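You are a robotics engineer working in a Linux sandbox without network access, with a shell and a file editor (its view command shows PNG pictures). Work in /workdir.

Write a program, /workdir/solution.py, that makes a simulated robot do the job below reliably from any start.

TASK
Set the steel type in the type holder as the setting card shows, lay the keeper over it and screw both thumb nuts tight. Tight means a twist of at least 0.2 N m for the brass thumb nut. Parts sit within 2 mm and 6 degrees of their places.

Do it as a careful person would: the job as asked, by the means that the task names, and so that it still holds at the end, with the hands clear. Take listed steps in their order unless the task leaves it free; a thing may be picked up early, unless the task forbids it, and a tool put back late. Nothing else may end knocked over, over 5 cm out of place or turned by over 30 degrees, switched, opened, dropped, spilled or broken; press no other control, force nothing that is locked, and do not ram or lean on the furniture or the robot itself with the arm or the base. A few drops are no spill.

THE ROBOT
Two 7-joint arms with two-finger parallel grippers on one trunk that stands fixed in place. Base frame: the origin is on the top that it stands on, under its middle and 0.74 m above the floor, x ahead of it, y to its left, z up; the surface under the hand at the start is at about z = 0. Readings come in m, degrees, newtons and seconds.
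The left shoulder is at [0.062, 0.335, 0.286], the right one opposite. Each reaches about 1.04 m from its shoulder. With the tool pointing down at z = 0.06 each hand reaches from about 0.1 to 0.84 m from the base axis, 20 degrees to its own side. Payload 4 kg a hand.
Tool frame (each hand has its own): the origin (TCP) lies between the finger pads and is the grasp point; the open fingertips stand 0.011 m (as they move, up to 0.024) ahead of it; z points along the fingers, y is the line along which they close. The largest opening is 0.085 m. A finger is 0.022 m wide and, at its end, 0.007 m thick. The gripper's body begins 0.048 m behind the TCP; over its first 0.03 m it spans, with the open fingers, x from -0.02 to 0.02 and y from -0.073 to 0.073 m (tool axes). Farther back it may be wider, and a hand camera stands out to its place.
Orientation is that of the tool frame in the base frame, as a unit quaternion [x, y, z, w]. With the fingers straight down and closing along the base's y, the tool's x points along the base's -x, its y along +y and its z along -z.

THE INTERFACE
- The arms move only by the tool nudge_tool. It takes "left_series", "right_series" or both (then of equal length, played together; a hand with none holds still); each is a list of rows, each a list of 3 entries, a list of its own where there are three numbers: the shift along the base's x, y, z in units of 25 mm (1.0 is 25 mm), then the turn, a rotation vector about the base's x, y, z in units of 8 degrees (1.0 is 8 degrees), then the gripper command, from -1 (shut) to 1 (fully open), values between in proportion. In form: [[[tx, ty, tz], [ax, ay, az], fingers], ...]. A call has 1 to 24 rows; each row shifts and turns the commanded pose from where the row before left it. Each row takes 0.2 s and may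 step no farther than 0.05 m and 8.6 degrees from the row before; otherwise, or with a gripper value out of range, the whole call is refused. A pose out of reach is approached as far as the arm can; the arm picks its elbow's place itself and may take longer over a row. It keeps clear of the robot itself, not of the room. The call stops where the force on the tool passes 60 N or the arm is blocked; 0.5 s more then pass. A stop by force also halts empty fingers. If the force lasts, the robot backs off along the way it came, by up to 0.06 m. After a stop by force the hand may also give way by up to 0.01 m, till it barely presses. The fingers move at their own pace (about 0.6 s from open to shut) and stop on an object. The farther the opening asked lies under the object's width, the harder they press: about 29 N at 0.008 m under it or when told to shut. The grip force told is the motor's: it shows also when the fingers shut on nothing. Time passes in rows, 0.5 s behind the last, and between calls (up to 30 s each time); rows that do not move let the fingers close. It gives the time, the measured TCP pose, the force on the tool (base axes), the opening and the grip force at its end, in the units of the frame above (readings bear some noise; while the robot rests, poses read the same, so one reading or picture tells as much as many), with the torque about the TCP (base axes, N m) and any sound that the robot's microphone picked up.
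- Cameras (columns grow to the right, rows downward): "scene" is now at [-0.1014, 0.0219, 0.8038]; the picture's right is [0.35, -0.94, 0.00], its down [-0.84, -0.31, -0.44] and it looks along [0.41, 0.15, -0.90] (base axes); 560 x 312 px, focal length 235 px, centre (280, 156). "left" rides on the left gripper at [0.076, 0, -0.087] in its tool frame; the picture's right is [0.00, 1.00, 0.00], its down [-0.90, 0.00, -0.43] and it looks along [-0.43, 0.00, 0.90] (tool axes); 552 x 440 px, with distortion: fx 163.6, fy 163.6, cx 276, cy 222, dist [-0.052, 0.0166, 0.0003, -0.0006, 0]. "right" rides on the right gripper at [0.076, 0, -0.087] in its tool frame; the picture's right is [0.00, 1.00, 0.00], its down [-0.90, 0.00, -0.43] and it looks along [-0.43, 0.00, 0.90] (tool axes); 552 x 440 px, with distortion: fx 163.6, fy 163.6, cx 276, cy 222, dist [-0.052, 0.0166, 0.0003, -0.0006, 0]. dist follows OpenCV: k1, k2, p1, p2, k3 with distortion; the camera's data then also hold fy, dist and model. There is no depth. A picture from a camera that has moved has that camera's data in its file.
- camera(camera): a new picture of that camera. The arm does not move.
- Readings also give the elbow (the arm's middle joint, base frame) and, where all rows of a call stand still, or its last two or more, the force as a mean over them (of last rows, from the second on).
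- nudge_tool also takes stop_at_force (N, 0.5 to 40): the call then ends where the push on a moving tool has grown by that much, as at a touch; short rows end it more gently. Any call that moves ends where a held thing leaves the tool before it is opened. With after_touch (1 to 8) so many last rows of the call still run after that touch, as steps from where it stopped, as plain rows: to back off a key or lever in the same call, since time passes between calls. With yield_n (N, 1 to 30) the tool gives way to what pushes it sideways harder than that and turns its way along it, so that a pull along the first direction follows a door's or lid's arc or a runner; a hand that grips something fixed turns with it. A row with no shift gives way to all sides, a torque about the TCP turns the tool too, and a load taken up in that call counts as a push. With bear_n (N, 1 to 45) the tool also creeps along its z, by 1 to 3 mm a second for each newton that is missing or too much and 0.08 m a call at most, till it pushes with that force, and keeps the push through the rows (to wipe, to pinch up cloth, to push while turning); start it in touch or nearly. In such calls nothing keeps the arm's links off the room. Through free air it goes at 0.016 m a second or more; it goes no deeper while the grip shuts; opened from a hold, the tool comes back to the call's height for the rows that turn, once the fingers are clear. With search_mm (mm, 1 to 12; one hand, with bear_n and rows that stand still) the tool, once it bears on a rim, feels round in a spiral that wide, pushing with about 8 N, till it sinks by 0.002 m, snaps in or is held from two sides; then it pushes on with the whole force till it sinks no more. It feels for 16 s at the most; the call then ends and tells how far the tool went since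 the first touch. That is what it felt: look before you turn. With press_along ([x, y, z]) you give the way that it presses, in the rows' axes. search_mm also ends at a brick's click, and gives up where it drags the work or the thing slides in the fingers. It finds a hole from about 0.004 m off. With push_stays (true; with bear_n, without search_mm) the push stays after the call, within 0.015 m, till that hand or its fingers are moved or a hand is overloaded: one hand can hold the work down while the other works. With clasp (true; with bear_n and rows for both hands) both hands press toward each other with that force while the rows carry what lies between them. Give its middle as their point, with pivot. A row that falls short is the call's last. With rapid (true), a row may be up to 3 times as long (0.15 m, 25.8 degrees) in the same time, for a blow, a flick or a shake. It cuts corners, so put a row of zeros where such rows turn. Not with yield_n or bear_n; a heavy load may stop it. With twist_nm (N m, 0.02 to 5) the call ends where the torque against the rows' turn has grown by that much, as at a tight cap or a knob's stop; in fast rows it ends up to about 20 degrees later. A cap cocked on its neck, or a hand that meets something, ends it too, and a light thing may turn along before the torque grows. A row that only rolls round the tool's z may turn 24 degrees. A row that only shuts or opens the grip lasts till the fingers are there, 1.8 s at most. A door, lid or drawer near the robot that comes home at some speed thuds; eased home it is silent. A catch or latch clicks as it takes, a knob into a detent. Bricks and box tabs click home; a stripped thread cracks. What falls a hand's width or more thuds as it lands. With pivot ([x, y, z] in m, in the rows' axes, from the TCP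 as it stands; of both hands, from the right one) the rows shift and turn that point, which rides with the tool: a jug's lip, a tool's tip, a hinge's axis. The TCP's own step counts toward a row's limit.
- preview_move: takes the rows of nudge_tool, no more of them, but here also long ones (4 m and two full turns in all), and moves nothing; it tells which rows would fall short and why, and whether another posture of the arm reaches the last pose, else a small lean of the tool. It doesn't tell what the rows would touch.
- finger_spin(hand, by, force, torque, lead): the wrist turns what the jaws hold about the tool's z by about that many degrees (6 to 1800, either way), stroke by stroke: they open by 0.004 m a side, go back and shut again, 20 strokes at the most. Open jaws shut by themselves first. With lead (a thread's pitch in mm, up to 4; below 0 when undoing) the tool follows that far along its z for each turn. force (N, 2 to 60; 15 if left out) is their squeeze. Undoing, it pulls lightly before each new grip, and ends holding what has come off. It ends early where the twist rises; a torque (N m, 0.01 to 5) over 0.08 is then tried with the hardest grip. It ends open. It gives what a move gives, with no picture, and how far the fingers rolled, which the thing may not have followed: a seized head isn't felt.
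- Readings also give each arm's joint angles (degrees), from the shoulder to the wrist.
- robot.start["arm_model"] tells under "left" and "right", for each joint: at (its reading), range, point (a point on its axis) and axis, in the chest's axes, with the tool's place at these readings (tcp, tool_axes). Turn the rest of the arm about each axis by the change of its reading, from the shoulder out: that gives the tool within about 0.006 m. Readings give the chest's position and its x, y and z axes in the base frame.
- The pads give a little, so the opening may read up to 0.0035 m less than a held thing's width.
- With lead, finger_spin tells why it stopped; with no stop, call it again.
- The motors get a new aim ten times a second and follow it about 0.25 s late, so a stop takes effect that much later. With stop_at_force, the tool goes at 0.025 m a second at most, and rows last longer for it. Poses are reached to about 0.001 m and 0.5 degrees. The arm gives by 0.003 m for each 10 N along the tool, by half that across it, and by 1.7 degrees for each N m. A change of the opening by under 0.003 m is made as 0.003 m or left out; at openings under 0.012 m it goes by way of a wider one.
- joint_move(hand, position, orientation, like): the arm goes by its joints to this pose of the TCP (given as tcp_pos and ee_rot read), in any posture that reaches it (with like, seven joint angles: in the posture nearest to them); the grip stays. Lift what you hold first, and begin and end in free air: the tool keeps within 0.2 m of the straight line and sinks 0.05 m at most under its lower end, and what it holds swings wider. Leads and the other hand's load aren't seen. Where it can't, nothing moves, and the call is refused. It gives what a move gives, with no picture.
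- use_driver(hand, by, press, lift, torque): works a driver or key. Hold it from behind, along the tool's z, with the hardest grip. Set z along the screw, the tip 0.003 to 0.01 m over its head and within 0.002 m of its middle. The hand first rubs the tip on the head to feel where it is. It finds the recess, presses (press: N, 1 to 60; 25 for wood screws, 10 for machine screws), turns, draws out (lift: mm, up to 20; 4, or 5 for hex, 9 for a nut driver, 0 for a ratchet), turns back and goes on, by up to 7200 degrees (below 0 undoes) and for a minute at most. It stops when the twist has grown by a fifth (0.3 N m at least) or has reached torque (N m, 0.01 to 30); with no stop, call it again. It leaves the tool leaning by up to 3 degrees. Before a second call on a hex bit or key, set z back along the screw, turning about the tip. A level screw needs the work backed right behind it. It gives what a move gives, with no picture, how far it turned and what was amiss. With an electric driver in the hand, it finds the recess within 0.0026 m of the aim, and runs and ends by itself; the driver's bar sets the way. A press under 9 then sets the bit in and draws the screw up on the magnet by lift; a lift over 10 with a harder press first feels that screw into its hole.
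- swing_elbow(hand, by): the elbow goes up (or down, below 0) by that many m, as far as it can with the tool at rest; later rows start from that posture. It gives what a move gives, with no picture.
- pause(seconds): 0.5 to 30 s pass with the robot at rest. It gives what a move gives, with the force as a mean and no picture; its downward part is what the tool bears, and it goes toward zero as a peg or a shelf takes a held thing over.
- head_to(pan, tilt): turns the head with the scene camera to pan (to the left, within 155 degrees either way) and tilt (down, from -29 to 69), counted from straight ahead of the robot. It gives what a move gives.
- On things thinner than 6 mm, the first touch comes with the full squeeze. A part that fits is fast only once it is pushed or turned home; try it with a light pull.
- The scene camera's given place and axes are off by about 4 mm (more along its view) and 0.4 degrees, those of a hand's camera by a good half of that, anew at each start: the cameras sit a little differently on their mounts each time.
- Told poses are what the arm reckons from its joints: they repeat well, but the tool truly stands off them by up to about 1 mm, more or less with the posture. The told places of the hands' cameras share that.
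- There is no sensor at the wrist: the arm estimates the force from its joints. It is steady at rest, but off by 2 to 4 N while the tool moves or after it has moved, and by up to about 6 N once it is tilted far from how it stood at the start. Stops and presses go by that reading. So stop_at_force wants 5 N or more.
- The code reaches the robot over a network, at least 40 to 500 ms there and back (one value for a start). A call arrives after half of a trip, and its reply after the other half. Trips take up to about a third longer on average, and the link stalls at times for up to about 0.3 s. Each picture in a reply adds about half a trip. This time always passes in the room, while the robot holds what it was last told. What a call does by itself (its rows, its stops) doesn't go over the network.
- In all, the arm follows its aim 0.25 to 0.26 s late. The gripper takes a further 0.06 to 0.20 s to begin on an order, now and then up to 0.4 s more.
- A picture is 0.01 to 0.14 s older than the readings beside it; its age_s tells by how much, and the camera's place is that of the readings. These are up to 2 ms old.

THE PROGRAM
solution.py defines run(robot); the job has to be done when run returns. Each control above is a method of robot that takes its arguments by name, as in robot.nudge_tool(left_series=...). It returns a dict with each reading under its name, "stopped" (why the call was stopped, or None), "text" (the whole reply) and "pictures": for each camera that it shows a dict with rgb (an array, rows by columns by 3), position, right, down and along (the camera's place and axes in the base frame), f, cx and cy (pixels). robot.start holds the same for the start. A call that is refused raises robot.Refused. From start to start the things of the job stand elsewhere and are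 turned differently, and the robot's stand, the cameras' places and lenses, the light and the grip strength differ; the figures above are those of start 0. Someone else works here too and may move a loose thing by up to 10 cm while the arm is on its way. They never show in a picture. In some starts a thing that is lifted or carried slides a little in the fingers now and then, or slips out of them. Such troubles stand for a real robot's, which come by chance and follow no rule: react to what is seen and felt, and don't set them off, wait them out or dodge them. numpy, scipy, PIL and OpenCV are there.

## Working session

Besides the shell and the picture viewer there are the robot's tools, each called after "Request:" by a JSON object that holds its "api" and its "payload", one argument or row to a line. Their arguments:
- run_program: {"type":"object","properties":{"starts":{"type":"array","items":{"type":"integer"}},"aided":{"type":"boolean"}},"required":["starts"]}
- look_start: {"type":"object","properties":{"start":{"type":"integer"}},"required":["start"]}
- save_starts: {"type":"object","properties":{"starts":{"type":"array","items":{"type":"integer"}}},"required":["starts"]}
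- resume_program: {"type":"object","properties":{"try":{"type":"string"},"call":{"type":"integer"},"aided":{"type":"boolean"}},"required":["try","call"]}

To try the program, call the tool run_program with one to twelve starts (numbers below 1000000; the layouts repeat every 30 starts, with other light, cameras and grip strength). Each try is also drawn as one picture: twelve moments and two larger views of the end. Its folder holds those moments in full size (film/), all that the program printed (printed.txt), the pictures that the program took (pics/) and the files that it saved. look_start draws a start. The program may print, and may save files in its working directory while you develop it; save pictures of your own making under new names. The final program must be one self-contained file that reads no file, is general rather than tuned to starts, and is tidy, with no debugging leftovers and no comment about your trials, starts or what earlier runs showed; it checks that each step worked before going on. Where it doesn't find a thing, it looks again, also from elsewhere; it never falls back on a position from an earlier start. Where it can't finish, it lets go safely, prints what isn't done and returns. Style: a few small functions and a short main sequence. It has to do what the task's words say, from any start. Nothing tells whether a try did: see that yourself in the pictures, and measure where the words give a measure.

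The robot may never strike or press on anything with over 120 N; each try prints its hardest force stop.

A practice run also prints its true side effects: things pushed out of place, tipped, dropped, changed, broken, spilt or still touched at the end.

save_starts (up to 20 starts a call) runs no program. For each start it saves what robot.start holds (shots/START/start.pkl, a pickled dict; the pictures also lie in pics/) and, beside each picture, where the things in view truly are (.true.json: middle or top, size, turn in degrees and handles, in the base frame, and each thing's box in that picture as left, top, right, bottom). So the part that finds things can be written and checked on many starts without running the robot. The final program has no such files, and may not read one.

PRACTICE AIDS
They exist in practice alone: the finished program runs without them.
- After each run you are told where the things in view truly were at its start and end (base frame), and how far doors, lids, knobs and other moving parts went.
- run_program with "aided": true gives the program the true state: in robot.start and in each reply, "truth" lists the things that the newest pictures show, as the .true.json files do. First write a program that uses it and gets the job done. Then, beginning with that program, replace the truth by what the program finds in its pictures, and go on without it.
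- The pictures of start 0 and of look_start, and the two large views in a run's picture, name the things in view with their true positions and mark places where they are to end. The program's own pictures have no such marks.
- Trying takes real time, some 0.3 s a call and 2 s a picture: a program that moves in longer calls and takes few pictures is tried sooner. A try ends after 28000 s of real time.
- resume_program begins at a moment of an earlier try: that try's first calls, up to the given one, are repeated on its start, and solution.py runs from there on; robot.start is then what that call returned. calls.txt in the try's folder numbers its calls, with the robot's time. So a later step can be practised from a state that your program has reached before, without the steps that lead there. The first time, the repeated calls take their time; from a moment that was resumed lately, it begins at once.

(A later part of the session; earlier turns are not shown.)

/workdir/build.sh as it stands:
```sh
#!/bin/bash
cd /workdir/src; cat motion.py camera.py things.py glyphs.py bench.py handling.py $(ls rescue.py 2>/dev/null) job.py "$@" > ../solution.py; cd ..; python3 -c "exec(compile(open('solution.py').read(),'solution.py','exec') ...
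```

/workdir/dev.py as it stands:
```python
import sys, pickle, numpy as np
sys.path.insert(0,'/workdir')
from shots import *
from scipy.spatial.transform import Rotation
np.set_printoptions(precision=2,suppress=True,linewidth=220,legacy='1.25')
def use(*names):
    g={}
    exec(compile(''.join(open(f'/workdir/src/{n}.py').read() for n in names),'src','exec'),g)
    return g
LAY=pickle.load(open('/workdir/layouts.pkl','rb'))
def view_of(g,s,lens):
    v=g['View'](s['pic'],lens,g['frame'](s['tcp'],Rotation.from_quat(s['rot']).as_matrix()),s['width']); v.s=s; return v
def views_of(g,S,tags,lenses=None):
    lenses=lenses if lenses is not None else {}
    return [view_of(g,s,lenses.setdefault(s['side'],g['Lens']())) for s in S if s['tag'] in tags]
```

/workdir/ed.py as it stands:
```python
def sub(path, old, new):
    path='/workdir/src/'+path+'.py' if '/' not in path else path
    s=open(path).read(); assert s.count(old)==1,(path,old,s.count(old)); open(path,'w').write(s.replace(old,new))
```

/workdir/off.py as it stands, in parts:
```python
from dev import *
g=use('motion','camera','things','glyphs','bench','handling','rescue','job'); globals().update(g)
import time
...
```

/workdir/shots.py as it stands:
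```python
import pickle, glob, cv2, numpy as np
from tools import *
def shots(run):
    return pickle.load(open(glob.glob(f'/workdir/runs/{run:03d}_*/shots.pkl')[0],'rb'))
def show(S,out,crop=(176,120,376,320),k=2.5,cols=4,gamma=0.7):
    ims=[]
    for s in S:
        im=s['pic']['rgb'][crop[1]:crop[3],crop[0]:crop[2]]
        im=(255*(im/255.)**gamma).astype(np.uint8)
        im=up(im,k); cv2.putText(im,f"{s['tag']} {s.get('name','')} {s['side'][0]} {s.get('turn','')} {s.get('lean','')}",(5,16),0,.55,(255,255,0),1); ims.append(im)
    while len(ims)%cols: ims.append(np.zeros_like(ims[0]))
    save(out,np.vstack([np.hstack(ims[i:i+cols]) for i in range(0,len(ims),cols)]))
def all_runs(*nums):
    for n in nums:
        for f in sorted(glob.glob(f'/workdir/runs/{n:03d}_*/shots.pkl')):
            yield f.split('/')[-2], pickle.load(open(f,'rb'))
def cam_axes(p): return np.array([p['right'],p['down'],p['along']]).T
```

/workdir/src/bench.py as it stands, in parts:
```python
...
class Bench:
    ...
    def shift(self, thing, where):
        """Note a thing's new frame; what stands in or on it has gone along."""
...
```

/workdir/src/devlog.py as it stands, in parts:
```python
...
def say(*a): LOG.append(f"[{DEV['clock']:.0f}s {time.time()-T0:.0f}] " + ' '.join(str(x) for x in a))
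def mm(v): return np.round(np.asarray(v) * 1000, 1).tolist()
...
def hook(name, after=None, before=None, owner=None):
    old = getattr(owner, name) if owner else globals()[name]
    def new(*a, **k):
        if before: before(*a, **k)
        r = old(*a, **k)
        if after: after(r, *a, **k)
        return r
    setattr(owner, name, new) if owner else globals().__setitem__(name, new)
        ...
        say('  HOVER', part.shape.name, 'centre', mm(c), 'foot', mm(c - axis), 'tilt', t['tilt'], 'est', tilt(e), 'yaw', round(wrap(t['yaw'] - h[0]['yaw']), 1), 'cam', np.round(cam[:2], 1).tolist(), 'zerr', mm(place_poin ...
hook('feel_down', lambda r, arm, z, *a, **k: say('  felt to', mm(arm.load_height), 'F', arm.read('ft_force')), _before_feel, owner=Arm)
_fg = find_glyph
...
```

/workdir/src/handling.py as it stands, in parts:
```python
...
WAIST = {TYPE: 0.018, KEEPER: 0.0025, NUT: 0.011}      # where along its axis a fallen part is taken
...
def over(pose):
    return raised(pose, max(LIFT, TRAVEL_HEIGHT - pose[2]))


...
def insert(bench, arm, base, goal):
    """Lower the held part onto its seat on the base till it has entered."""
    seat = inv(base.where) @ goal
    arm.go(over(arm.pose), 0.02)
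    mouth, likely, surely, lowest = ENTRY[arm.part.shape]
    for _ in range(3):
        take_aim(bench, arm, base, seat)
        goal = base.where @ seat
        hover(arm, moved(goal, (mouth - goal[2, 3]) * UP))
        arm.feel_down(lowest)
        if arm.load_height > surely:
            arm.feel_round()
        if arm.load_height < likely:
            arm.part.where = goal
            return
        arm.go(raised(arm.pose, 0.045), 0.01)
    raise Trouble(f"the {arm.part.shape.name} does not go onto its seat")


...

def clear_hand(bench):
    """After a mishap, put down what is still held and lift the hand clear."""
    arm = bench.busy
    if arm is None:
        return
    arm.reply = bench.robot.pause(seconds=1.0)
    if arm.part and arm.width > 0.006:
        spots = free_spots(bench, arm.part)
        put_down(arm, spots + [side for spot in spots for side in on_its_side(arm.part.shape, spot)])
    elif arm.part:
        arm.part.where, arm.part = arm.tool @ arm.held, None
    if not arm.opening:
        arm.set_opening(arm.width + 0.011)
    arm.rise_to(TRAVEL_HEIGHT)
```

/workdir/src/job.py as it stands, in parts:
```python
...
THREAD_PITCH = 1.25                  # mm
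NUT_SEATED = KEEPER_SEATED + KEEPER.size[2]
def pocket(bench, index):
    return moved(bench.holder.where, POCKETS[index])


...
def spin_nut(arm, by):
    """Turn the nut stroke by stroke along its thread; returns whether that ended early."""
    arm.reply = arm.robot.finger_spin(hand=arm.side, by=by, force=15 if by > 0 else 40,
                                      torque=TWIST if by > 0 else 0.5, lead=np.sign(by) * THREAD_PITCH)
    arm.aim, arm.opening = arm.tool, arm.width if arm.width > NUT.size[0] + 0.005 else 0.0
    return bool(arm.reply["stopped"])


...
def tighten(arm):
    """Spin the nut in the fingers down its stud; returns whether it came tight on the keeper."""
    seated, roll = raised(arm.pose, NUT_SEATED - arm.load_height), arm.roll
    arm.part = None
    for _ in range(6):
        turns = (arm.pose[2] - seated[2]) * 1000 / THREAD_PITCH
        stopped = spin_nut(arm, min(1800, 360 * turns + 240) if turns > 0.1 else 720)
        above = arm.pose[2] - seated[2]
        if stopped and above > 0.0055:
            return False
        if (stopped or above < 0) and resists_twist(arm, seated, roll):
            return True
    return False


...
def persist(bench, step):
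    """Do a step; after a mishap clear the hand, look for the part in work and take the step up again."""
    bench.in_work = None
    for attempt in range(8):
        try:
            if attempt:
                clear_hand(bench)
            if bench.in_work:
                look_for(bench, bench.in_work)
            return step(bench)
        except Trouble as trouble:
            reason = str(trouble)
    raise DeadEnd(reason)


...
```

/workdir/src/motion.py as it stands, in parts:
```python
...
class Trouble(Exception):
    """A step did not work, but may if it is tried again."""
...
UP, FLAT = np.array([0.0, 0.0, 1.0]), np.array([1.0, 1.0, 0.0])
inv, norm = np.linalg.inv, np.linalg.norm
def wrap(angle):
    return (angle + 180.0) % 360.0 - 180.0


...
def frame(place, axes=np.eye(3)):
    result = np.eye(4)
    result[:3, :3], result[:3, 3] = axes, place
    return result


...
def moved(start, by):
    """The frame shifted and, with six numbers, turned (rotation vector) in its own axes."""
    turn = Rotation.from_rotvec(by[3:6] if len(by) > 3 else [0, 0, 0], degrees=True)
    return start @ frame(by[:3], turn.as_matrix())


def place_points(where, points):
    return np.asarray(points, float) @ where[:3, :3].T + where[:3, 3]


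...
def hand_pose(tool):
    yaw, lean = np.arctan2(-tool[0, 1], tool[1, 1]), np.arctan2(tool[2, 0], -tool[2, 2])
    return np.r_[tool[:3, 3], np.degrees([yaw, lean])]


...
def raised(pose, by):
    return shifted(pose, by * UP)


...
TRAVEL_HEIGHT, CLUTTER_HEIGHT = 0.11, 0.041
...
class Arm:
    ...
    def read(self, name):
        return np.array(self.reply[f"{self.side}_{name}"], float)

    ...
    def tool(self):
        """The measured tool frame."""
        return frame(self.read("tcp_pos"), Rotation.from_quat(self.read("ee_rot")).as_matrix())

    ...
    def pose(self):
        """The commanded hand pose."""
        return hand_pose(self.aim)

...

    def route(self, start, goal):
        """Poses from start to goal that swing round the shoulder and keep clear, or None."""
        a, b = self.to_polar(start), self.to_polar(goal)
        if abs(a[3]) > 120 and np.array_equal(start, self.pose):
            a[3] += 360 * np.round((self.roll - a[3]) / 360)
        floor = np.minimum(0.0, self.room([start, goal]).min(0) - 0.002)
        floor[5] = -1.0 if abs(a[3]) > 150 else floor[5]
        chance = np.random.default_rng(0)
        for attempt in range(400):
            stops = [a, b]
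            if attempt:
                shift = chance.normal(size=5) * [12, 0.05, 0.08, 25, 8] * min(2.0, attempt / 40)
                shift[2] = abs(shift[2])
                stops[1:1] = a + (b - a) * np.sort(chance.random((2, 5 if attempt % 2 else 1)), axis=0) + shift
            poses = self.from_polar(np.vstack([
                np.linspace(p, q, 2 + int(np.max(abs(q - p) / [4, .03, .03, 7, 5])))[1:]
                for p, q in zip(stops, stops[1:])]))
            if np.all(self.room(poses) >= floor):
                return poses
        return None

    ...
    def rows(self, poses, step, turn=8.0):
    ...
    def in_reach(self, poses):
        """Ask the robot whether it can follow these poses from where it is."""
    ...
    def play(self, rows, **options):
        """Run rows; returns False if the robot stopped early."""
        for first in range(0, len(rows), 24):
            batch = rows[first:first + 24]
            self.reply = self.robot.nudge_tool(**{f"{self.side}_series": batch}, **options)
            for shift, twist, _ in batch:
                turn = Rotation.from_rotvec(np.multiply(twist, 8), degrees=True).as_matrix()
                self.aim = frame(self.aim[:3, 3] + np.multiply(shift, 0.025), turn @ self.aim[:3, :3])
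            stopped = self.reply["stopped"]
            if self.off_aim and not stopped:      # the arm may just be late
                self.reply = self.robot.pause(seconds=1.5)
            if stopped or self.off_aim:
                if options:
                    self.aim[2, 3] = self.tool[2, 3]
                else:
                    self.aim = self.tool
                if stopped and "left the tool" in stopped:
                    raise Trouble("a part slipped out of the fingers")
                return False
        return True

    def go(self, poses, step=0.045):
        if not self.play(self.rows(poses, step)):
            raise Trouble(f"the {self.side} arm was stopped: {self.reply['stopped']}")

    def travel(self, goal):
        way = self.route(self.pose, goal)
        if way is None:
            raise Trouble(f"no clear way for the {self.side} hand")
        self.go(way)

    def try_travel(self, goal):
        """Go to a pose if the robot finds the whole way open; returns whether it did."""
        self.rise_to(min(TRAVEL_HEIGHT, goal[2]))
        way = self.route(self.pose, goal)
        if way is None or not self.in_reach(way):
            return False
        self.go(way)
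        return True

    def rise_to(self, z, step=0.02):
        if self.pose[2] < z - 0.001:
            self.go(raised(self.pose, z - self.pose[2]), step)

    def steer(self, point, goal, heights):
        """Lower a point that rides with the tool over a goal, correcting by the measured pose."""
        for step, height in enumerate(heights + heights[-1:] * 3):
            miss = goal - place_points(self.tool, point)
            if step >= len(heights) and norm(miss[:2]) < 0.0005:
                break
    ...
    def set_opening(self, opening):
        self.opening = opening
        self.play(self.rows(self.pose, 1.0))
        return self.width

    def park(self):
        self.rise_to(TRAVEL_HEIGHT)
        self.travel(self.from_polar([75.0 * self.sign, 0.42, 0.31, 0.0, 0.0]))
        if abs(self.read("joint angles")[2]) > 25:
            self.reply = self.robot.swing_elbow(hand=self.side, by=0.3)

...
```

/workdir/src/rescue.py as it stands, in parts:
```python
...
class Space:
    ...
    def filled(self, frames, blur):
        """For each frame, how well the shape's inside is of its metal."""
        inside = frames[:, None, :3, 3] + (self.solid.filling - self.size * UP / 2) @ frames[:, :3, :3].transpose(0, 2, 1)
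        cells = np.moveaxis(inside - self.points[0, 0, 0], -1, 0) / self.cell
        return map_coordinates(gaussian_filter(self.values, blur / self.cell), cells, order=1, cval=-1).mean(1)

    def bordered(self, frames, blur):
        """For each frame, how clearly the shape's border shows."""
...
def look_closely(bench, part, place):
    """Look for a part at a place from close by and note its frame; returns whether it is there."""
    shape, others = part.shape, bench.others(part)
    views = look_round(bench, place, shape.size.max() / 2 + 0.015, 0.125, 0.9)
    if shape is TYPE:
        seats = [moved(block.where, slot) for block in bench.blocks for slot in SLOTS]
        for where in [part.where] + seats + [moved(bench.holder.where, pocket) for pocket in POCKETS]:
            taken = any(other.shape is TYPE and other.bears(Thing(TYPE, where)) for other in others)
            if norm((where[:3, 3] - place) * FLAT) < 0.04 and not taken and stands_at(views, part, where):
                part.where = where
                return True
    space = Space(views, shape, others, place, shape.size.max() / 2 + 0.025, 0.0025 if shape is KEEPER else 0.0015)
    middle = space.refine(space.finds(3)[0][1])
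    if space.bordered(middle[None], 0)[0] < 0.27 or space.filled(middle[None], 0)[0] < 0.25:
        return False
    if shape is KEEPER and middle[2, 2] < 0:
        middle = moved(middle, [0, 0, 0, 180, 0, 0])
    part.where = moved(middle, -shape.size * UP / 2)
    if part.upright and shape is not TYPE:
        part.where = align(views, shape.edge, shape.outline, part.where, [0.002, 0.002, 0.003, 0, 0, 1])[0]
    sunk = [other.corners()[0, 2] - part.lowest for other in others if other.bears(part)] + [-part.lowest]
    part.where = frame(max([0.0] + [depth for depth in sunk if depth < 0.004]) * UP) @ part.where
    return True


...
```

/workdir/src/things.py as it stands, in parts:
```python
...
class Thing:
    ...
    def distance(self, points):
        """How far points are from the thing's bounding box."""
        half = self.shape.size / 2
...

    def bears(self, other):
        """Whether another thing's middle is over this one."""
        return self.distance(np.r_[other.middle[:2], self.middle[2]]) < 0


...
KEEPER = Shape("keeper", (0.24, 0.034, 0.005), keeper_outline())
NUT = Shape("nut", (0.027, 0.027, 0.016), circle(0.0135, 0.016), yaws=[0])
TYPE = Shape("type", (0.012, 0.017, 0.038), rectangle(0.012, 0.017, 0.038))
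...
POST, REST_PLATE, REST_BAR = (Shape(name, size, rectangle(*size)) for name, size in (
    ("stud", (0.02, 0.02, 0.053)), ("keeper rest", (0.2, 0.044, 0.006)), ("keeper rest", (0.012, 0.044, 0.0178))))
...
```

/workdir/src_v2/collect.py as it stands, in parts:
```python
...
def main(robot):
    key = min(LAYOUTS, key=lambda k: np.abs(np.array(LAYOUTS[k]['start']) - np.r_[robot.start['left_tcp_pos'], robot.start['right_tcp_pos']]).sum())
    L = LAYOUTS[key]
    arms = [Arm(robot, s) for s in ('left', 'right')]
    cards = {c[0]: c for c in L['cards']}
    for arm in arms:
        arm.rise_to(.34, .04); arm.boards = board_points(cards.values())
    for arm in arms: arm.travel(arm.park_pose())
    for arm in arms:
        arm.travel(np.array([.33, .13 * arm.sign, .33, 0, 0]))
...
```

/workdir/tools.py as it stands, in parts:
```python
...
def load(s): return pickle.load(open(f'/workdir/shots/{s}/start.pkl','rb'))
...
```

```bash
cd /workdir && cp -r src src_v3 && cat > tmp/e8.py <<'EOF'
from ed import sub
sub('motion','''    def route(self, start, goal):
        """Poses from start to goal that swing round the shoulder and keep clear, or None."""''','''    def route(self, start, goal, detour=0):
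        """Poses from start to goal that swing round the shoulder and keep clear, or None.

        Ever wider ways are tried, from the given one on.
        """''')
sub('motion','for attempt in range(400):','for attempt in range(detour, 400):')
sub('motion','''    def go(self, poses, step=0.045):
        if not self.play(self.rows(poses, step)):
            raise Trouble(f"the {self.side} arm was stopped: {self.reply['stopped']}")

    def travel(self, goal):
        way = self.route(self.pose, goal)
        if way is None:
            raise Trouble(f"no clear way for the {self.side} hand")
        self.go(way)

    def try_travel(self, goal):
        """Go to a pose if the robot finds the whole way open; returns whether it did."""
        self.rise_to(min(TRAVEL_HEIGHT, goal[2]))
        way = self.route(self.pose, goal)
        if way is None or not self.in_reach(way):
            return False
        self.go(way)
        return True
''','''    def go(self, poses, step=0.045):
        """Follow poses; where the arm falls short in free air, it goes on from the nearest of them."""
        poses = np.atleast_2d(poses)
        for _ in range(3):
            if self.play(self.rows(poses, step)):
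                return
            if self.reply["stopped"] or norm(self.read("ft_force")) > 12:
                break
            poses = poses[np.argmin(norm(wrap(poses - self.pose) * [1, 1, 1, 0.005, 0.005], axis=1)):]
        raise Trouble(f"the {self.side} arm does not get through")

    def try_travel(self, goal):
        """Go to a pose if the robot finds a whole way there open; returns whether it did."""
        self.rise_to(min(TRAVEL_HEIGHT, goal[2]))
        for detour in (0, 40, 80):
            way = self.route(self.pose, goal, detour)
            if way is not None and self.in_reach(way):
                self.go(way)
                return True
        return False

    def travel(self, goal):
        if not self.try_travel(goal):
            way = self.route(self.pose, goal)
            if way is None:
                raise Trouble(f"no clear way for the {self.side} hand")
            self.go(way)
''')
sub('motion','''        self.rise_to(TRAVEL_HEIGHT)
        self.travel(self.from_polar''','''        self.travel(self.from_polar''')
sub('handling','''    arm.go(over(arm.pose), 0.02)
    mouth,''','''    arm.go(over(arm.pose), 0.02)
    arm.travel(over(hand_pose(goal @ inv(arm.held))))
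    mouth,''')
sub('job','''    seated, roll = raised(arm.pose, NUT_SEATED - arm.load_height), arm.roll
    arm.part = None
    for _ in range(6):
        turns = (arm.pose[2] - seated[2]) * 1000 / THREAD_PITCH
        stopped = spin_nut(arm, min(1800, 360 * turns + 240) if turns > 0.1 else 720)
        above = arm.pose[2] - seated[2]
''','''    above, roll = arm.load_height - NUT_SEATED, arm.roll
    seated, arm.part = raised(arm.pose, arm.tool[2, 3] - arm.pose[2] - above), None
    for _ in range(6):
        turns = above * 1000 / THREAD_PITCH
        stopped = spin_nut(arm, min(1800, 360 * turns + 240) if turns > 0.1 else 720)
        above = arm.pose[2] - seated[2]
''')
sub('job','for attempt in range(8):','for attempt in range(12):')
sub('rescue','''    if space.bordered(middle[None], 0)[0] < 0.27 or space.filled(middle[None], 0)[0] < 0.25:
        return False
    if shape is KEEPER and middle[2, 2] < 0:
        middle = moved(middle, [0, 0, 0, 180, 0, 0])
''','''    bordered, filled = space.bordered(middle[None], 0)[0], space.filled(middle[None], 0)[0]
    if bordered < 0.27 or filled < max(0.05, 0.6 - bordered):
        return False
    on_stud = shape is NUT and any(other.shape is POST and other.distance(middle[:3, 3] * FLAT) < 0 for other in others)
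    if middle[2, 2] < 0 and (shape is KEEPER or on_stud):
        middle = moved(middle, [0, 0, 2 * WAIST[shape] - shape.size[2], 180, 0, 0])
''')
EOF
./py tmp/e8.py; grep -n "def park" -A6 src/motion.py
```

```text
369:    def park(self):
370-        self.travel(self.from_polar([75.0 * self.sign, 0.42, 0.31, 0.0, 0.0]))
371-        if abs(self.read("joint angles")[2]) > 25:
372-            self.reply = self.robot.swing_elbow(hand=self.side, by=0.3)
373-
374-    def look(self):
375-        self.reply = self.robot.pause(seconds=0.5)
```

```bash
cd /workdir && ./py - <<'EOF'
from ed import sub
sub('rescue','''any(other.shape is POST and other.distance(middle[:3, 3] * FLAT) < 0 for other in others)''','''any(other.shape is POST and other.bears(Thing(shape, middle)) for other in others)''')
EOF
cat > tmp/m1.py <<'EOF'
from dev import *
import glob
for f in sorted(glob.glob('runs/0[12]*_start*/shots.pkl')):
    try: S=pickle.load(open(f,'rb'))
    except Exception: continue
    n=int(f.split('start')[1].split('/')[0])%30; L=LAY[n]
    ref={'type holder':[L['holder'][:2]],'keeper rest':[L['keeper'][:2]],'type block':[L['A'][:2],L['B'][:2]],'brass thumb nut':[x[:2] for x in L['nuts']],'type keeper':[L['keeper'][:2]]}
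    seen=set()
    for i,s in enumerate(S):
        for t in s.get('truth') or []:
            if t['name'] in ref and t['centre'][2]<(.012 if 'nut' in t['name'] else .022 if t['name']=='type keeper' else .03):
                d=min(np.linalg.norm(np.array(t['centre'][:2])-r) for r in ref[t['name']])
                if d>.008 and t['name'] not in seen: seen.add(t['name']); print(f.split('/')[1],i,s.get('tag'),t['name'],t['centre'],round(d,3))
EOF
./py tmp/m1.py; ls runs | wc -l; ls runs | cut -d_ -f2 | sort | uniq -c | tr '\n' ' '
```

```text
014_start2 13 take_aim/new type holder [0.257, 0.131, 0.027] 0.012
014_start2 20 take_aim/new type keeper [0.357, 0.128, 0.02] 0.016
014_start2 20 take_aim/new keeper rest [0.359, 0.13, 0.009] 0.019
014_start22 24 take_aim/new type holder [0.217, -0.168, 0.027] 0.028
025_start11 103 pick_up/new brass thumb nut [0.2, 0.406, 0.008] 0.091
025_start11 112 views/locate type holder [0.243, 0.241, 0.027] 0.011
027_start19 78 views/look_round brass thumb nut [0.34, -0.049, 0.008] 0.009
027_start19 94 views/look_round type keeper [0.36, 0.133, 0.021] 0.017
027_start19 94 views/look_round keeper rest [0.372, 0.116, 0.009] 0.019
027_start23 86 views/look_round brass thumb nut [0.231, -0.017, 0.008] 0.046
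027_start23 99 views/look_round type keeper [0.317, 0.123, 0.014] 0.016
027_start23 99 views/look_round keeper rest [0.347, 0.122, 0.009] 0.014
027_start3 82 views/look_round brass thumb nut [0.196, -0.068, 0.008] 0.101
027_start3 95 views/look_round type keeper [0.263, -0.208, 0.009] 0.021
027_start3 95 views/look_round keeper rest [0.347, -0.198, 0.009] 0.068
027_start9 87 views/look_round type keeper [0.276, 0.117, 0.02] 0.009
028_start11 68 pick_up/new brass thumb nut [0.11, 0.062, 0.008] 0.217
028_start3 73 views/locate brass thumb nut [0.108, -0.219, 0.008] 0.251
029_start22 84 views/locate brass thumb nut [0.163, -0.2, 0.008] 0.291
029_start26 86 grasp/new brass thumb nut [0.351, 0.14, 0.008] 0.206
029_start3 71 grasp/new brass thumb nut [0.27, 0.059, 0.008] 0.079
78
     12 start0       2 start1       1 start10       4 start11       1 start12       1 start13       1 start14       1 start15       1 start16       1 start17       2 start18       4 start19       3 start2       3 start20       1 start21       7 start22       1 start23       2 start24       6 start26       2 start28       1 start29       8 start3       1 start4       3 start5       3 start6       1 start7       1 start8       4 start9 
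```

```bash
cd /workdir && cat > src/drops.py <<'EOF'


# induced mishaps (development only)
MIS = dict(drop=None, rng=None, left={TYPE: 2, KEEPER: 1, NUT: 2}, p={TYPE: .2, KEEPER: .8, NUT: .6}, moves=2)
_play0 = Arm.play
def _play1(self, rows, **options):
    if self.part and not options and MIS['drop'] is not None:
        if MIS['drop'] < len(rows):
            cut, MIS['drop'] = MIS['drop'], None
            grip = 2 * (self.width + .012) / .085 - 1
            _play0(self, rows[:cut] + [[a, b, grip] for a, b, _ in rows[cut:cut + 2]] + [[[0, 0, 0], [0, 0, 0], grip]] * 2)
            self.set_opening(0.0); MIS['left'][self.part.shape] -= 1
            say('INDUCED DROP', self.part.shape.name, mm((self.tool @ self.held)[:3, 3]))
            raise Trouble("a part slipped out of the fingers")
        MIS['drop'] -= len(rows)
    return _play0(self, rows, **options)
Arm.play = _play1
def _arm_drop(r, part, way):
    rng = MIS['rng']
    MIS['drop'] = int(rng.integers(2, 34)) if MIS['left'][part.shape] > 0 and rng.random() < MIS['p'][part.shape] else None
hook('grasp', _arm_drop)
def _no_drop(*a, **k): MIS['drop'] = None
hook('feel_down', None, _no_drop, owner=Arm)
hook('clear_hand', None, _no_drop)
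_fetch0 = fetch
def fetch(bench, part, goals, base):
    rng = MIS['rng']
    if MIS['moves'] and rng.random() < (.08 if part.shape is TYPE else .25) and part.upright:
        MIS['moves'] -= 1
        movable = [part] if part.shape is not TYPE else [b for b in bench.blocks if b.bears(part)]
        thing = bench.holder if not movable or (part.shape is TYPE and rng.random() < .4) else movable[0]
        for _ in range(300):
            a, d = rng.uniform(0, 6.3), rng.uniform(.03, .1)
            where = frame([d * np.cos(a), d * np.sin(a), 0]) @ moved(thing.where, [0, 0, 0, 0, 0, rng.uniform(-15, 15)])
            pts = place_points(where, thing.shape.outline[:, :3] * [1, 1, .5])
            rivals = [o for o in [bench.holder, bench.keeper] + bench.blocks + bench.nuts if o is not thing]
            if min(o.distance(np.c_[pts[:, :2], np.full(len(pts), o.middle[2])]).min() for o in rivals) > .01 and .13 < pts[:, 0].min() and pts[:, 0].max() < .42:
                bench.shift(thing, where); say('INDUCED MOVE', thing.shape.name, round(d, 3))
                if thing is bench.holder: goals = [pocket(bench, bench.line.index(part))]
                break
    return _fetch0(bench, part, goals, base)
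_run1 = run
def run(robot):
    MIS['rng'] = np.random.default_rng(int(abs(robot.start['left_tcp_pos'][1]) * 1e4) + SEED)
    _run1(robot)
SEED = 0
EOF
./build.sh devlog.py drops.py
```

```text
1721 solution.py
```

Request:
{"api": "run_program", "payload": {
  "starts": [0,1,2,4,6,7,8,10],
  "aided": true
}}

```text
start 0: the program ran to its end; ended at 2437 s after 1463 calls; force stops 0; side effects: none; picture: runs/030_start0/film.png
truly, at the start (base frame, m): figure seven type middle [0.204, 0.548, 0.025], turned -74.0 degrees; dash type middle [0.221, 0.487, 0.025], turned -74.0 degrees; letter k type middle [0.23, 0.456, 0.025], turned -74.0 degrees; figure two type middle [0.266, 0.55, 0.025], turned -74.0 degrees; letter p type middle [0.284, 0.488, 0.025], turned -74.0 degrees; figure three type middle [0.185, -0.018, 0.025], turned -110.0 degrees; figure five type middle [0.174, -0.048, 0.025], turned -110.0 degrees; letter l type middle [0.163, -0.078, 0.025], turned -110.0 degrees; figure seven type middle [0.247, -0.023, 0.025], turned -110.0 degrees; figure four type middle [0.225, -0.083, 0.025], turned -110.0 degrees; type keeper middle [0.347, 0.233, 0.02], turned -76.0 degrees; brass thumb nut middle [0.304, 0.391, 0.008], turned -78.0 degrees; brass thumb nut middle [0.345, 0.034, 0.008], turned -97.0 degrees; setting card middle [0.552, 0.366, 0.133], turned -80.0 degrees; figure one type middle [0.275, 0.519, 0.025], turned -74.0 degrees; type holder leaflet middle [0.578, -0.09, 0.133], turned -89.0 degrees
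truly, at the end (base frame, m): 
Stopped: no hand can take the nut to its place. Not done: screwing the thumb nuts tight.

start 1: the program ran to its end; ended at 2088 s after 1127 calls; force stops 0; side effects: none; picture: runs/030_start1/film.png
truly, at the start (base frame, m): figure seven type middle [0.218, 0.098, 0.025], turned -91.0 degrees; dash type middle [0.217, 0.034, 0.025], turned -91.0 degrees; letter k type middle [0.216, 0.002, 0.025], turned -91.0 degrees; figure two type middle [0.278, 0.081, 0.025], turned -91.0 degrees; letter p type middle [0.277, 0.017, 0.025], turned -91.0 degrees; figure three type middle [0.211, -0.366, 0.025], turned -102.0 degrees; figure five type middle [0.205, -0.397, 0.025], turned -102.0 degrees; letter l type middle [0.199, -0.429, 0.025], turned -102.0 degrees; figure seven type middle [0.273, -0.362, 0.025], turned -102.0 degrees; figure four type middle [0.261, -0.425, 0.025], turned -102.0 degrees; type keeper middle [0.375, -0.177, 0.02], turned -112.0 degrees; brass thumb nut middle [0.374, 0.056, 0.008], turned -82.0 degrees; brass thumb nut middle [0.338, -0.343, 0.008], turned -100.0 degrees; setting card middle [0.567, -0.058, 0.133], turned -94.0 degrees; type holder leaflet middle [0.536, -0.543, 0.133], turned -78.0 degrees; letter f type middle [0.267, -0.394, 0.025], turned -102.0 degrees
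truly, at the end (base frame, m): 
Stopped: no hand can take the nut to its place. Not done: screwing the thumb nuts tight.

start 2: the program ran to its end; ended at 1203 s after 762 calls; force stops 0; side effects: none; picture: runs/030_start2/film.png
truly, at the start (base frame, m): figure seven type middle [0.215, 0.46, 0.025], turned -113.0 degrees; dash type middle [0.19, 0.401, 0.025], turned -113.0 degrees; letter k type middle [0.178, 0.371, 0.025], turned -113.0 degrees; figure two type middle [0.264, 0.422, 0.025], turned -113.0 degrees; letter p type middle [0.239, 0.363, 0.025], turned -113.0 degrees; figure three type middle [0.198, -0.088, 0.025], turned -104.0 degrees; figure five type middle [0.19, -0.119, 0.025], turned -104.0 degrees; letter l type middle [0.182, -0.15, 0.025], turned -104.0 degrees; figure seven type middle [0.26, -0.087, 0.025], turned -104.0 degrees; figure four type middle [0.244, -0.149, 0.025], turned -104.0 degrees; type keeper middle [0.341, 0.125, 0.02], turned -95.0 degrees; brass thumb nut middle [0.361, 0.332, 0.008], turned -70.0 degrees; brass thumb nut middle [0.359, -0.089, 0.008], turned -86.0 degrees; setting card middle [0.523, 0.308, 0.133], turned -90.0 degrees; keeper rest middle [0.341, 0.125, 0.009], turned -95.0 degrees; figure one type middle [0.251, 0.392, 0.025], turned -113.0 degrees
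truly, at the end (base frame, m): figure seven type middle [0.245, 0.106, 0.027], turned -89.0 degrees; dash type middle [0.245, 0.122, 0.027], turned -88.0 degrees; letter k type middle [0.245, 0.202, 0.027], turned -90.0 degrees; figure two type middle [0.245, 0.138, 0.027], turned -90.0 degrees; letter p type middle [0.245, 0.058, 0.027], turned -90.0 degrees; figure three type middle [0.245, 0.17, 0.027], turned -90.0 degrees; figure five type middle [0.245, 0.154, 0.027], turned -90.0 degrees; figure seven type middle [0.245, 0.186, 0.027], turned -90.0 degrees; figure four type middle [0.297, 0.179, 0.006], turned -54.0 degrees; type keeper middle [0.341, 0.125, 0.02], turned -95.0 degrees; outer plate middle [0.212, -0.807, 0.02], turned -90.0 degrees; push-on clip middle [0.267, -0.807, 0.019], turned -90.0 degrees; outer plate middle [0.322, -0.807, 0.02], turned -90.0 degrees; inner plate middle [0.212, -0.913, 0.02], turned -90.0 degrees; plate board middle [0.295, -0.86, 0.011], turned -90.0 degrees; inner plate middle [0.267, -0.913, 0.02], turned -90.0 degrees
Stopped: no hand can take the type to its place. Not done: setting the type, laying the keeper, screwing the thumb nuts tight.

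start 4: the program ran to its end; ended at 1429 s after 922 calls; force stops 0; side effects: none; picture: runs/030_start4/film.png
truly, at the start (base frame, m): figure seven type middle [0.194, 0.456, 0.025], turned -69.0 degrees; dash type middle [0.217, 0.396, 0.025], turned -69.0 degrees; letter k type middle [0.229, 0.366, 0.025], turned -69.0 degrees; figure two type middle [0.256, 0.463, 0.025], turned -69.0 degrees; letter p type middle [0.279, 0.403, 0.025], turned -69.0 degrees; figure three type middle [0.149, -0.084, 0.025], turned -105.0 degrees; figure five type middle [0.141, -0.115, 0.025], turned -105.0 degrees; letter l type middle [0.133, -0.146, 0.025], turned -105.0 degrees; figure seven type middle [0.212, -0.084, 0.025], turned -105.0 degrees; figure four type middle [0.195, -0.146, 0.025], turned -105.0 degrees; type keeper middle [0.386, 0.159, 0.02], turned -87.0 degrees; brass thumb nut middle [0.305, 0.305, 0.008], turned -67.0 degrees; brass thumb nut middle [0.379, -0.081, 0.008], turned -97.0 degrees; keeper rest middle [0.386, 0.159, 0.009], turned -87.0 degrees; type holder middle [0.245, 0.13, 0.027], turned -90.0 degrees; letter f type middle [0.203, -0.115, 0.025], turned -105.0 degrees
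truly, at the end (base frame, m): figure seven type middle [0.245, 0.106, 0.027], turned -90.0 degrees; dash type middle [0.245, 0.122, 0.027], turned -90.0 degrees; letter k type middle [0.245, 0.202, 0.027], turned -90.0 degrees; figure two type middle [0.245, 0.138, 0.027], turned -90.0 degrees; letter p type middle [0.245, 0.058, 0.027], turned -90.0 degrees; figure three type middle [0.245, 0.17, 0.027], turned -90.0 degrees; figure five type middle [0.245, 0.154, 0.027], turned -90.0 degrees; letter l type middle [0.245, 0.074, 0.027], turned -89.0 degrees; figure seven type middle [0.245, 0.186, 0.027], turned -91.0 degrees; figure four type middle [0.245, 0.09, 0.027], turned -90.0 degrees; type keeper middle [0.2, 0.056, 0.017], turned -86.0 degrees; brass thumb nut middle [0.305, 0.305, 0.008], turned -67.0 degrees; brass thumb nut middle [0.379, -0.081, 0.008], turned -97.0 degrees; outer plate middle [0.212, -0.807, 0.02], turned -90.0 degrees; push-on clip middle [0.267, -0.807, 0.019], turned -90.0 degrees; outer plate middle [0.322, -0.807, 0.02], turned -90.0 degrees
Stopped: no hand can take the keeper to its place. Not done: laying the keeper, screwing the thumb nuts tight.

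start 6: the program ran to its end; ended at 1041 s after 581 calls; force stops 0; side effects: none; picture: runs/030_start6/film.png
truly, at the start (base frame, m): figure seven type middle [0.185, 0.428, 0.025], turned -113.0 degrees; dash type middle [0.16, 0.369, 0.025], turned -113.0 degrees; letter k type middle [0.147, 0.34, 0.025], turned -113.0 degrees; figure two type middle [0.234, 0.39, 0.025], turned -113.0 degrees; letter p type middle [0.209, 0.331, 0.025], turned -113.0 degrees; figure three type middle [0.077, -0.108, 0.025], turned -86.0 degrees; figure five type middle [0.08, -0.14, 0.025], turned -86.0 degrees; letter l type middle [0.082, -0.172, 0.025], turned -86.0 degrees; figure seven type middle [0.136, -0.088, 0.025], turned -86.0 degrees; figure four type middle [0.141, -0.152, 0.025], turned -86.0 degrees; type keeper middle [0.324, 0.15, 0.02], turned -111.0 degrees; brass thumb nut middle [0.321, 0.334, 0.008], turned -88.0 degrees; brass thumb nut middle [0.372, -0.009, 0.008], turned -58.0 degrees; keeper rest middle [0.324, 0.15, 0.009], turned -111.0 degrees; setting card middle [0.518, 0.302, 0.133], turned -93.0 degrees; type holder middle [0.195, 0.13, 0.027], turned -90.0 degrees
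truly, at the end (base frame, m): figure three type middle [0.077, -0.109, 0.025], turned -86.0 degrees; figure five type middle [0.079, -0.141, 0.025], turned -86.0 degrees; letter l type middle [0.081, -0.173, 0.025], turned -86.0 degrees; figure seven type middle [0.181, -0.076, 0.006], turned 93.0 degrees; figure four type middle [0.14, -0.153, 0.025], turned -86.0 degrees; type keeper middle [0.324, 0.15, 0.02], turned -111.0 degrees; brass thumb nut middle [0.321, 0.334, 0.008], turned -88.0 degrees; brass thumb nut middle [0.372, -0.009, 0.008], turned -58.0 degrees; outer plate middle [0.162, -0.807, 0.02], turned -90.0 degrees; push-on clip middle [0.217, -0.807, 0.019], turned -90.0 degrees; outer plate middle [0.272, -0.807, 0.02], turned -90.0 degrees; plate board middle [0.245, -0.86, 0.011], turned -90.0 degrees; push-on clip middle [0.327, -0.807, 0.019], turned -90.0 degrees; inner plate middle [0.162, -0.913, 0.02], turned -90.0 degrees; inner plate middle [0.217, -0.913, 0.02], turned -90.0 degrees; inner plate middle [0.272, -0.913, 0.02], turned -90.0 degrees
Stopped: the left arm does not get through. Not done: setting the type, laying the keeper, screwing the thumb nuts tight.

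start 7: the program ran to its end; ended at 2295 s after 1509 calls; force stops 0; side effects: none; picture: runs/030_start7/film.png
truly, at the start (base frame, m): dash type middle [0.196, 0.402, 0.025], turned -87.0 degrees; letter k type middle [0.198, 0.37, 0.025], turned -87.0 degrees; figure two type middle [0.254, 0.452, 0.025], turned -87.0 degrees; letter p type middle [0.257, 0.388, 0.025], turned -87.0 degrees; figure three type middle [0.18, -0.123, 0.025], turned -73.0 degrees; figure five type middle [0.189, -0.153, 0.025], turned -73.0 degrees; letter l type middle [0.199, -0.184, 0.025], turned -73.0 degrees; figure seven type middle [0.232, -0.089, 0.025], turned -73.0 degrees; figure four type middle [0.251, -0.15, 0.025], turned -73.0 degrees; type keeper middle [0.359, 0.116, 0.02], turned -80.0 degrees; brass thumb nut middle [0.303, 0.291, 0.008], turned -78.0 degrees; brass thumb nut middle [0.322, -0.093, 0.008], turned -57.0 degrees; type holder leaflet middle [0.514, -0.093, 0.133], turned -90.0 degrees; setting card middle [0.526, 0.346, 0.133], turned -89.0 degrees; letter f type middle [0.242, -0.12, 0.025], turned -73.0 degrees; keeper rest middle [0.359, 0.116, 0.009], turned -80.0 degrees
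truly, at the end (base frame, m): figure seven type middle [0.245, 0.186, 0.027], turned -90.0 degrees; dash type middle [0.245, 0.122, 0.027], turned -90.0 degrees; letter k type middle [0.245, 0.202, 0.027], turned -90.0 degrees; figure two type middle [0.245, 0.138, 0.027], turned -90.0 degrees; letter p type middle [0.245, 0.058, 0.027], turned -90.0 degrees; figure three type middle [0.245, 0.17, 0.027], turned -90.0 degrees; figure five type middle [0.245, 0.154, 0.027], turned -90.0 degrees; letter l type middle [0.245, 0.074, 0.027], turned -89.0 degrees; figure seven type middle [0.245, 0.106, 0.027], turned -90.0 degrees; figure four type middle [0.245, 0.09, 0.027], turned -90.0 degrees; type keeper middle [0.245, 0.131, 0.039], turned -90.0 degrees; brass thumb nut middle [0.303, 0.291, 0.008], turned -78.0 degrees; brass thumb nut middle [0.322, -0.093, 0.008], turned -57.0 degrees; outer plate middle [0.212, -0.807, 0.02], turned -90.0 degrees; push-on clip middle [0.267, -0.807, 0.019], turned -90.0 degrees; outer plate middle [0.322, -0.807, 0.02], turned -90.0 degrees
Stopped: the keeper does not lie flat over the type. Not done: laying the keeper, screwing the thumb nuts tight.

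start 8: the program ran to its end; ended at 2884 s after 1787 calls; force stops 0; side effects: none; picture: runs/030_start8/film.png
truly, at the start (base frame, m): figure seven type middle [0.219, 0.48, 0.025], turned -124.0 degrees; dash type middle [0.183, 0.427, 0.025], turned -124.0 degrees; letter k type middle [0.165, 0.4, 0.025], turned -124.0 degrees; figure two type middle [0.26, 0.433, 0.025], turned -124.0 degrees; letter p type middle [0.224, 0.38, 0.025], turned -124.0 degrees; figure three type middle [0.124, -0.095, 0.025], turned -85.0 degrees; figure five type middle [0.127, -0.127, 0.025], turned -85.0 degrees; letter l type middle [0.13, -0.159, 0.025], turned -85.0 degrees; figure seven type middle [0.182, -0.074, 0.025], turned -85.0 degrees; figure four type middle [0.188, -0.138, 0.025], turned -85.0 degrees; type keeper middle [0.344, 0.131, 0.02], turned -88.0 degrees; brass thumb nut middle [0.35, 0.332, 0.008], turned -123.0 degrees; brass thumb nut middle [0.394, -0.032, 0.008], turned -97.0 degrees; setting card middle [0.511, 0.346, 0.133], turned -95.0 degrees; figure one type middle [0.242, 0.406, 0.025], turned -124.0 degrees; keeper rest middle [0.344, 0.131, 0.009], turned -88.0 degrees
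truly, at the end (base frame, m): 
Stopped: no hand can take the nut to its place. Not done: screwing the thumb nuts tight.

start 10: the program ran to its end; ended at 1701 s after 1034 calls; force stops 0; side effects: none; picture: runs/030_start10/film.png
truly, at the start (base frame, m): figure seven type middle [0.198, 0.467, 0.025], turned -80.0 degrees; dash type middle [0.209, 0.404, 0.025], turned -80.0 degrees; letter k type middle [0.214, 0.372, 0.025], turned -80.0 degrees; figure two type middle [0.26, 0.462, 0.025], turned -80.0 degrees; letter p type middle [0.271, 0.399, 0.025], turned -80.0 degrees; figure three type middle [0.214, -0.113, 0.025], turned -109.0 degrees; figure five type middle [0.204, -0.143, 0.025], turned -109.0 degrees; letter l type middle [0.193, -0.173, 0.025], turned -109.0 degrees; figure seven type middle [0.276, -0.117, 0.025], turned -109.0 degrees; figure four type middle [0.255, -0.178, 0.025], turned -109.0 degrees; type keeper middle [0.338, 0.142, 0.02], turned -99.0 degrees; brass thumb nut middle [0.363, 0.311, 0.008], turned -78.0 degrees; brass thumb nut middle [0.422, -0.002, 0.008], turned -95.0 degrees; setting card middle [0.516, 0.36, 0.133], turned -93.0 degrees; type holder leaflet middle [0.582, -0.105, 0.133], turned -84.0 degrees; letter r type middle [0.225, -0.083, 0.025], turned -109.0 degrees
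truly, at the end (base frame, m): dash type middle [0.209, 0.404, 0.025], turned -80.0 degrees; letter k type middle [0.294, 0.112, 0.006], turned -70.0 degrees; figure two type middle [0.26, 0.462, 0.025], turned -80.0 degrees; letter p type middle [0.271, 0.399, 0.025], turned -80.0 degrees; figure three type middle [0.214, -0.113, 0.025], turned -109.0 degrees; figure five type middle [0.204, -0.143, 0.025], turned -109.0 degrees; letter l type middle [0.193, -0.173, 0.025], turned -109.0 degrees; figure seven type middle [0.276, -0.117, 0.025], turned -109.0 degrees; figure four type middle [0.255, -0.178, 0.025], turned -109.0 degrees; type keeper middle [0.339, 0.142, 0.02], turned -99.0 degrees; brass thumb nut middle [0.363, 0.311, 0.008], turned -78.0 degrees; brass thumb nut middle [0.422, -0.002, 0.008], turned -95.0 degrees; outer plate middle [0.212, -0.807, 0.02], turned -90.0 degrees; push-on clip middle [0.267, -0.807, 0.019], turned -90.0 degrees; outer plate middle [0.322, -0.807, 0.02], turned -90.0 degrees; inner plate middle [0.212, -0.913, 0.02], turned -90.0 degrees
Stopped: no hand can take the type to its place. Not done: setting the type, laying the keeper, screwing the thumb nuts tight.
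```

```bash
cd /workdir; for n in 0 1 2 4; do echo "=== $n"; grep -E "INDUCED|TROUBLE|SHORT|LOOKED|resists|tighten|put down" runs/030_start$n/log.txt | cut -c1-170 | uniq -f2 | head -24; done
```

```text
=== 0
[203s 139] INDUCED DROP type [243.2, 239.5, 69.3]
[203s 139] TROUBLE a part slipped out of the fingers call 114
[255s 188] LOOKED FOR type [242.9, 238.4, 20.8] tilt 83.7 n/a
[255s 189] TROUBLE no hand can take the type to its place call 146
[313s 250] LOOKED FOR type [245.3, 237.2, 21.6] tilt 87.6 n/a
[313s 251] TROUBLE no hand can take the type to its place call 176
[365s 309] LOOKED FOR type [245.2, 174.3, 28.8] tilt 90.0 n/a
[394s 331] TROUBLE the fingers did not close on the type call 223
[432s 373] LOOKED FOR type [245.5, 157.9, 28.8] tilt 90.0 n/a
[460s 391] TROUBLE the fingers did not close on the type call 274
[571s 506] LOOKED FOR type [179.3, 297.2, 6.0] tilt 90.0 figure two type err [-0.1, 0.3, 0.0] yaw 67.4 tilt 90
[631s 552]   put down [   0.42   -0.07    0.07 -135.08   58.05]
[680s 598] LOOKED FOR type [430.0, -60.0, 0.0] tilt 0.0 figure two type err [0.0, 0.0, 0.0] yaw 0.0 tilt 0
[864s 796] INDUCED DROP type [245.2, 270.4, 27.4]
[864s 796] TROUBLE a part slipped out of the fingers call 571
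[928s 843] LOOKED FOR type [244.8, 270.0, 7.8] tilt 0.0 figure three type err [-0.2, -0.0, -0.2] yaw -0.9 tilt 0
[1163s 1046]     SHORT right feel_round new rows 2 pose [  0.25   0.19   0.06 -89.59  -0.08] q [  37.7   71.9  -75.5   82.5 -109.9  -78.1  153.6] elbow [ 0.38 -0.1   0.42
[1218s 1092] INDUCED MOVE keeper 0.079
[1226s 1098] TROUBLE the keeper is no longer where it was call 856
[1291s 1162] LOOKED FOR keeper [347.1, 233.1, 17.5] tilt 0.0 type keeper err [0.1, 0.1, -0.0] yaw 0.2 tilt 0
[1321s 1182] INDUCED DROP keeper [338.3, 234.3, 90.1]
[1321s 1182] TROUBLE a part slipped out of the fingers call 917
[1381s 1237] LOOKED FOR keeper [342.6, 233.7, 17.4] tilt 0.0 type keeper err [-0.4, -0.3, -0.1] yaw 179.8 tilt 0
[1473s 1301] INDUCED DROP nut [259.0, 307.5, 106.3]
=== 1
[242s 167] INDUCED MOVE type block 0.044
[267s 183] TROUBLE the type is no longer where it was call 140
[343s 249] LOOKED FOR type [272.7, -362.6, 6.0] tilt 0.0 figure seven type err [-0.3, -0.6, -0.0] yaw 0.3 tilt 0
[438s 351] INDUCED MOVE type block 0.058
[447s 358] TROUBLE the type is no longer where it was call 255
[514s 401] LOOKED FOR type [205.6, -396.0, 6.0] tilt 0.0 figure five type err [0.6, 1.0, -0.0] yaw 0.3 tilt 0
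[738s 595] INDUCED DROP type [258.3, -314.8, 66.7]
[738s 595] TROUBLE a part slipped out of the fingers call 452
[804s 662] LOOKED FOR type [260.8, -343.4, 15.2] tilt 0.0 figure four type err [-0.2, 1.6, 0.2] yaw 0.6 tilt 0
[887s 748] TROUBLE a part slipped out of the fingers call 534
[957s 806] LOOKED FOR type [198.9, -426.5, 6.0] tilt 0.0 letter l type err [-0.1, 1.5, -0.0] yaw 0.2 tilt 0
[1179s 976] INDUCED DROP nut [336.6, -220.7, 98.0]
[1179s 976] TROUBLE a part slipped out of the fingers call 712
[1335s 1100] LOOKED FOR nut [286.7, -89.9, 19.7] tilt 180.0 n/a
[1335s 1111] TROUBLE no hand can take the nut to its place call 794
[1403s 1162] LOOKED FOR nut [286.3, -90.4, 19.3] tilt 180.0 n/a
[1403s 1177] TROUBLE no hand can take the nut to its place call 826
[1473s 1232] LOOKED FOR nut [286.6, -90.6, 19.7] tilt 180.0 n/a
[1473s 1239] TROUBLE no hand can take the nut to its place call 858
[1543s 1289] LOOKED FOR nut [286.8, -90.2, 19.8] tilt 180.0 n/a
[1543s 1301] TROUBLE no hand can take the nut to its place call 890
[1613s 1348] LOOKED FOR nut [286.8, -90.8, 19.1] tilt 180.0 n/a
[1613s 1355] TROUBLE no hand can take the nut to its place call 922
[1690s 1409] LOOKED FOR nut [286.9, -90.1, 19.2] tilt 180.0 n/a
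=== 2
[510s 453] INDUCED DROP type [270.6, 189.3, 72.3]
[510s 453] TROUBLE a part slipped out of the fingers call 393
[572s 509] LOOKED FOR type [309.7, 163.1, 6.0] tilt 90.0 figure four type err [1.4, -0.7, -0.0] yaw -176.1 tilt 90
[572s 510] TROUBLE no hand can take the type to its place call 431
[630s 563] LOOKED FOR type [308.5, 163.1, 6.0] tilt 90.0 figure four type err [0.3, -0.5, 0.0] yaw 25.4 tilt 90
[630s 564] TROUBLE no hand can take the type to its place call 463
[688s 629] LOOKED FOR type [309.0, 163.0, 6.4] tilt 90.0 figure four type err [0.6, -0.8, 0.4] yaw 3.0 tilt 90
[688s 630] TROUBLE no hand can take the type to its place call 495
[747s 699] LOOKED FOR type [308.9, 163.3, 6.3] tilt 90.0 figure four type err [0.5, -0.5, 0.3] yaw -110.6 tilt 90
[747s 700] TROUBLE no hand can take the type to its place call 527
[808s 776] LOOKED FOR type [309.1, 163.1, 6.1] tilt 90.0 figure four type err [0.8, -0.7, 0.1] yaw 135.4 tilt 90
[808s 778] TROUBLE no hand can take the type to its place call 559
[869s 838] LOOKED FOR type [309.0, 163.2, 6.0] tilt 90.0 figure four type err [0.7, -0.5, 0.0] yaw -108.9 tilt 90
[869s 839] TROUBLE no hand can take the type to its place call 592
[932s 895] LOOKED FOR type [308.6, 163.2, 6.0] tilt 90.0 figure four type err [0.3, -0.6, 0.0] yaw -31.9 tilt 90
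[932s 896] TROUBLE no hand can take the type to its place call 625
[994s 953] LOOKED FOR type [309.0, 163.3, 6.7] tilt 90.0 figure four type err [0.4, -0.6, 0.7] yaw -173.5 tilt 90
[994s 953] TROUBLE no hand can take the type to its place call 657
[1056s 1005] LOOKED FOR type [308.6, 163.1, 6.1] tilt 90.0 figure four type err [0.4, -0.5, 0.1] yaw -71.8 tilt 90
[1056s 1007] TROUBLE no hand can take the type to its place call 690
[1116s 1053] LOOKED FOR type [308.9, 163.4, 6.0] tilt 90.0 figure four type err [0.5, -0.4, 0.0] yaw -111.0 tilt 90
[1116s 1054] TROUBLE no hand can take the type to its place call 723
[1174s 1102] LOOKED FOR type [308.8, 162.8, 6.0] tilt 90.0 figure four type err [0.7, -0.8, 0.0] yaw -116.6 tilt 90
[1174s 1103] TROUBLE no hand can take the type to its place call 755
=== 4
[191s 144] INDUCED MOVE type block 0.034
[197s 148] TROUBLE the type is no longer where it was call 139
[294s 228] LOOKED FOR type [149.3, -84.9, 6.0] tilt 0.0 figure three type err [0.3, -0.9, -0.0] yaw 0.0 tilt 0
[655s 568] INDUCED MOVE keeper 0.031
[662s 576] TROUBLE the keeper is no longer where it was call 511
[729s 647] LOOKED FOR keeper [385.3, 158.5, 16.8] tilt 0.0 type keeper err [-0.7, -0.5, -0.7] yaw -0.1 tilt 0
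[763s 677] INDUCED DROP keeper [204.9, 40.1, 97.0]
[763s 677] TROUBLE a part slipped out of the fingers call 567
[821s 735]     SHORT left go try_travel rows 38 pose [  0.19   0.     0.15  90.52 -30.07] q [ 57.6  41.3 -27.9  90.4  21.2  84.1  -3.2] elbow [0.21 0.1  0.6 ] []
[823s 751] LOOKED FOR keeper [201.8, 56.7, 16.9] tilt 30.3 type keeper err [0.5, 0.7, 2.1] yaw 0.4 tilt 26
[823s 752] TROUBLE no hand can take the keeper to its place call 606
[910s 843] LOOKED FOR keeper [201.7, 58.2, 15.9] tilt 28.5 type keeper err [0.5, 2.3, 1.1] yaw 179.9 tilt 26
[910s 843] TROUBLE no hand can take the keeper to its place call 645
[999s 915] LOOKED FOR keeper [202.4, 57.3, 16.5] tilt 28.7 type keeper err [1.2, 1.4, 1.7] yaw 0.2 tilt 26
[999s 915] TROUBLE no hand can take the keeper to its place call 683
[1056s 965] LOOKED FOR keeper [201.2, 55.4, 15.6] tilt 28.6 type keeper err [-0.0, -0.6, 0.8] yaw -179.7 tilt 26
[1056s 965] TROUBLE no hand can take the keeper to its place call 715
[1109s 1022] LOOKED FOR keeper [200.0, 56.4, 14.6] tilt 26.6 type keeper err [-1.1, 0.5, -0.2] yaw -0.1 tilt 26
[1109s 1022] TROUBLE no hand can take the keeper to its place call 746
[1162s 1071] LOOKED FOR keeper [200.1, 55.9, 14.2] tilt 26.1 type keeper err [-1.0, -0.0, -0.5] yaw 180.0 tilt 26
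[1162s 1071] TROUBLE no hand can take the keeper to its place call 777
[1217s 1127] LOOKED FOR keeper [200.9, 54.5, 15.8] tilt 28.0 type keeper err [-0.3, -1.4, 1.0] yaw -179.9 tilt 26
[1217s 1127] TROUBLE no hand can take the keeper to its place call 809
[1274s 1185] LOOKED FOR keeper [201.0, 56.1, 16.4] tilt 28.7 type keeper err [-0.2, 0.2, 1.6] yaw 0.1 tilt 26
```

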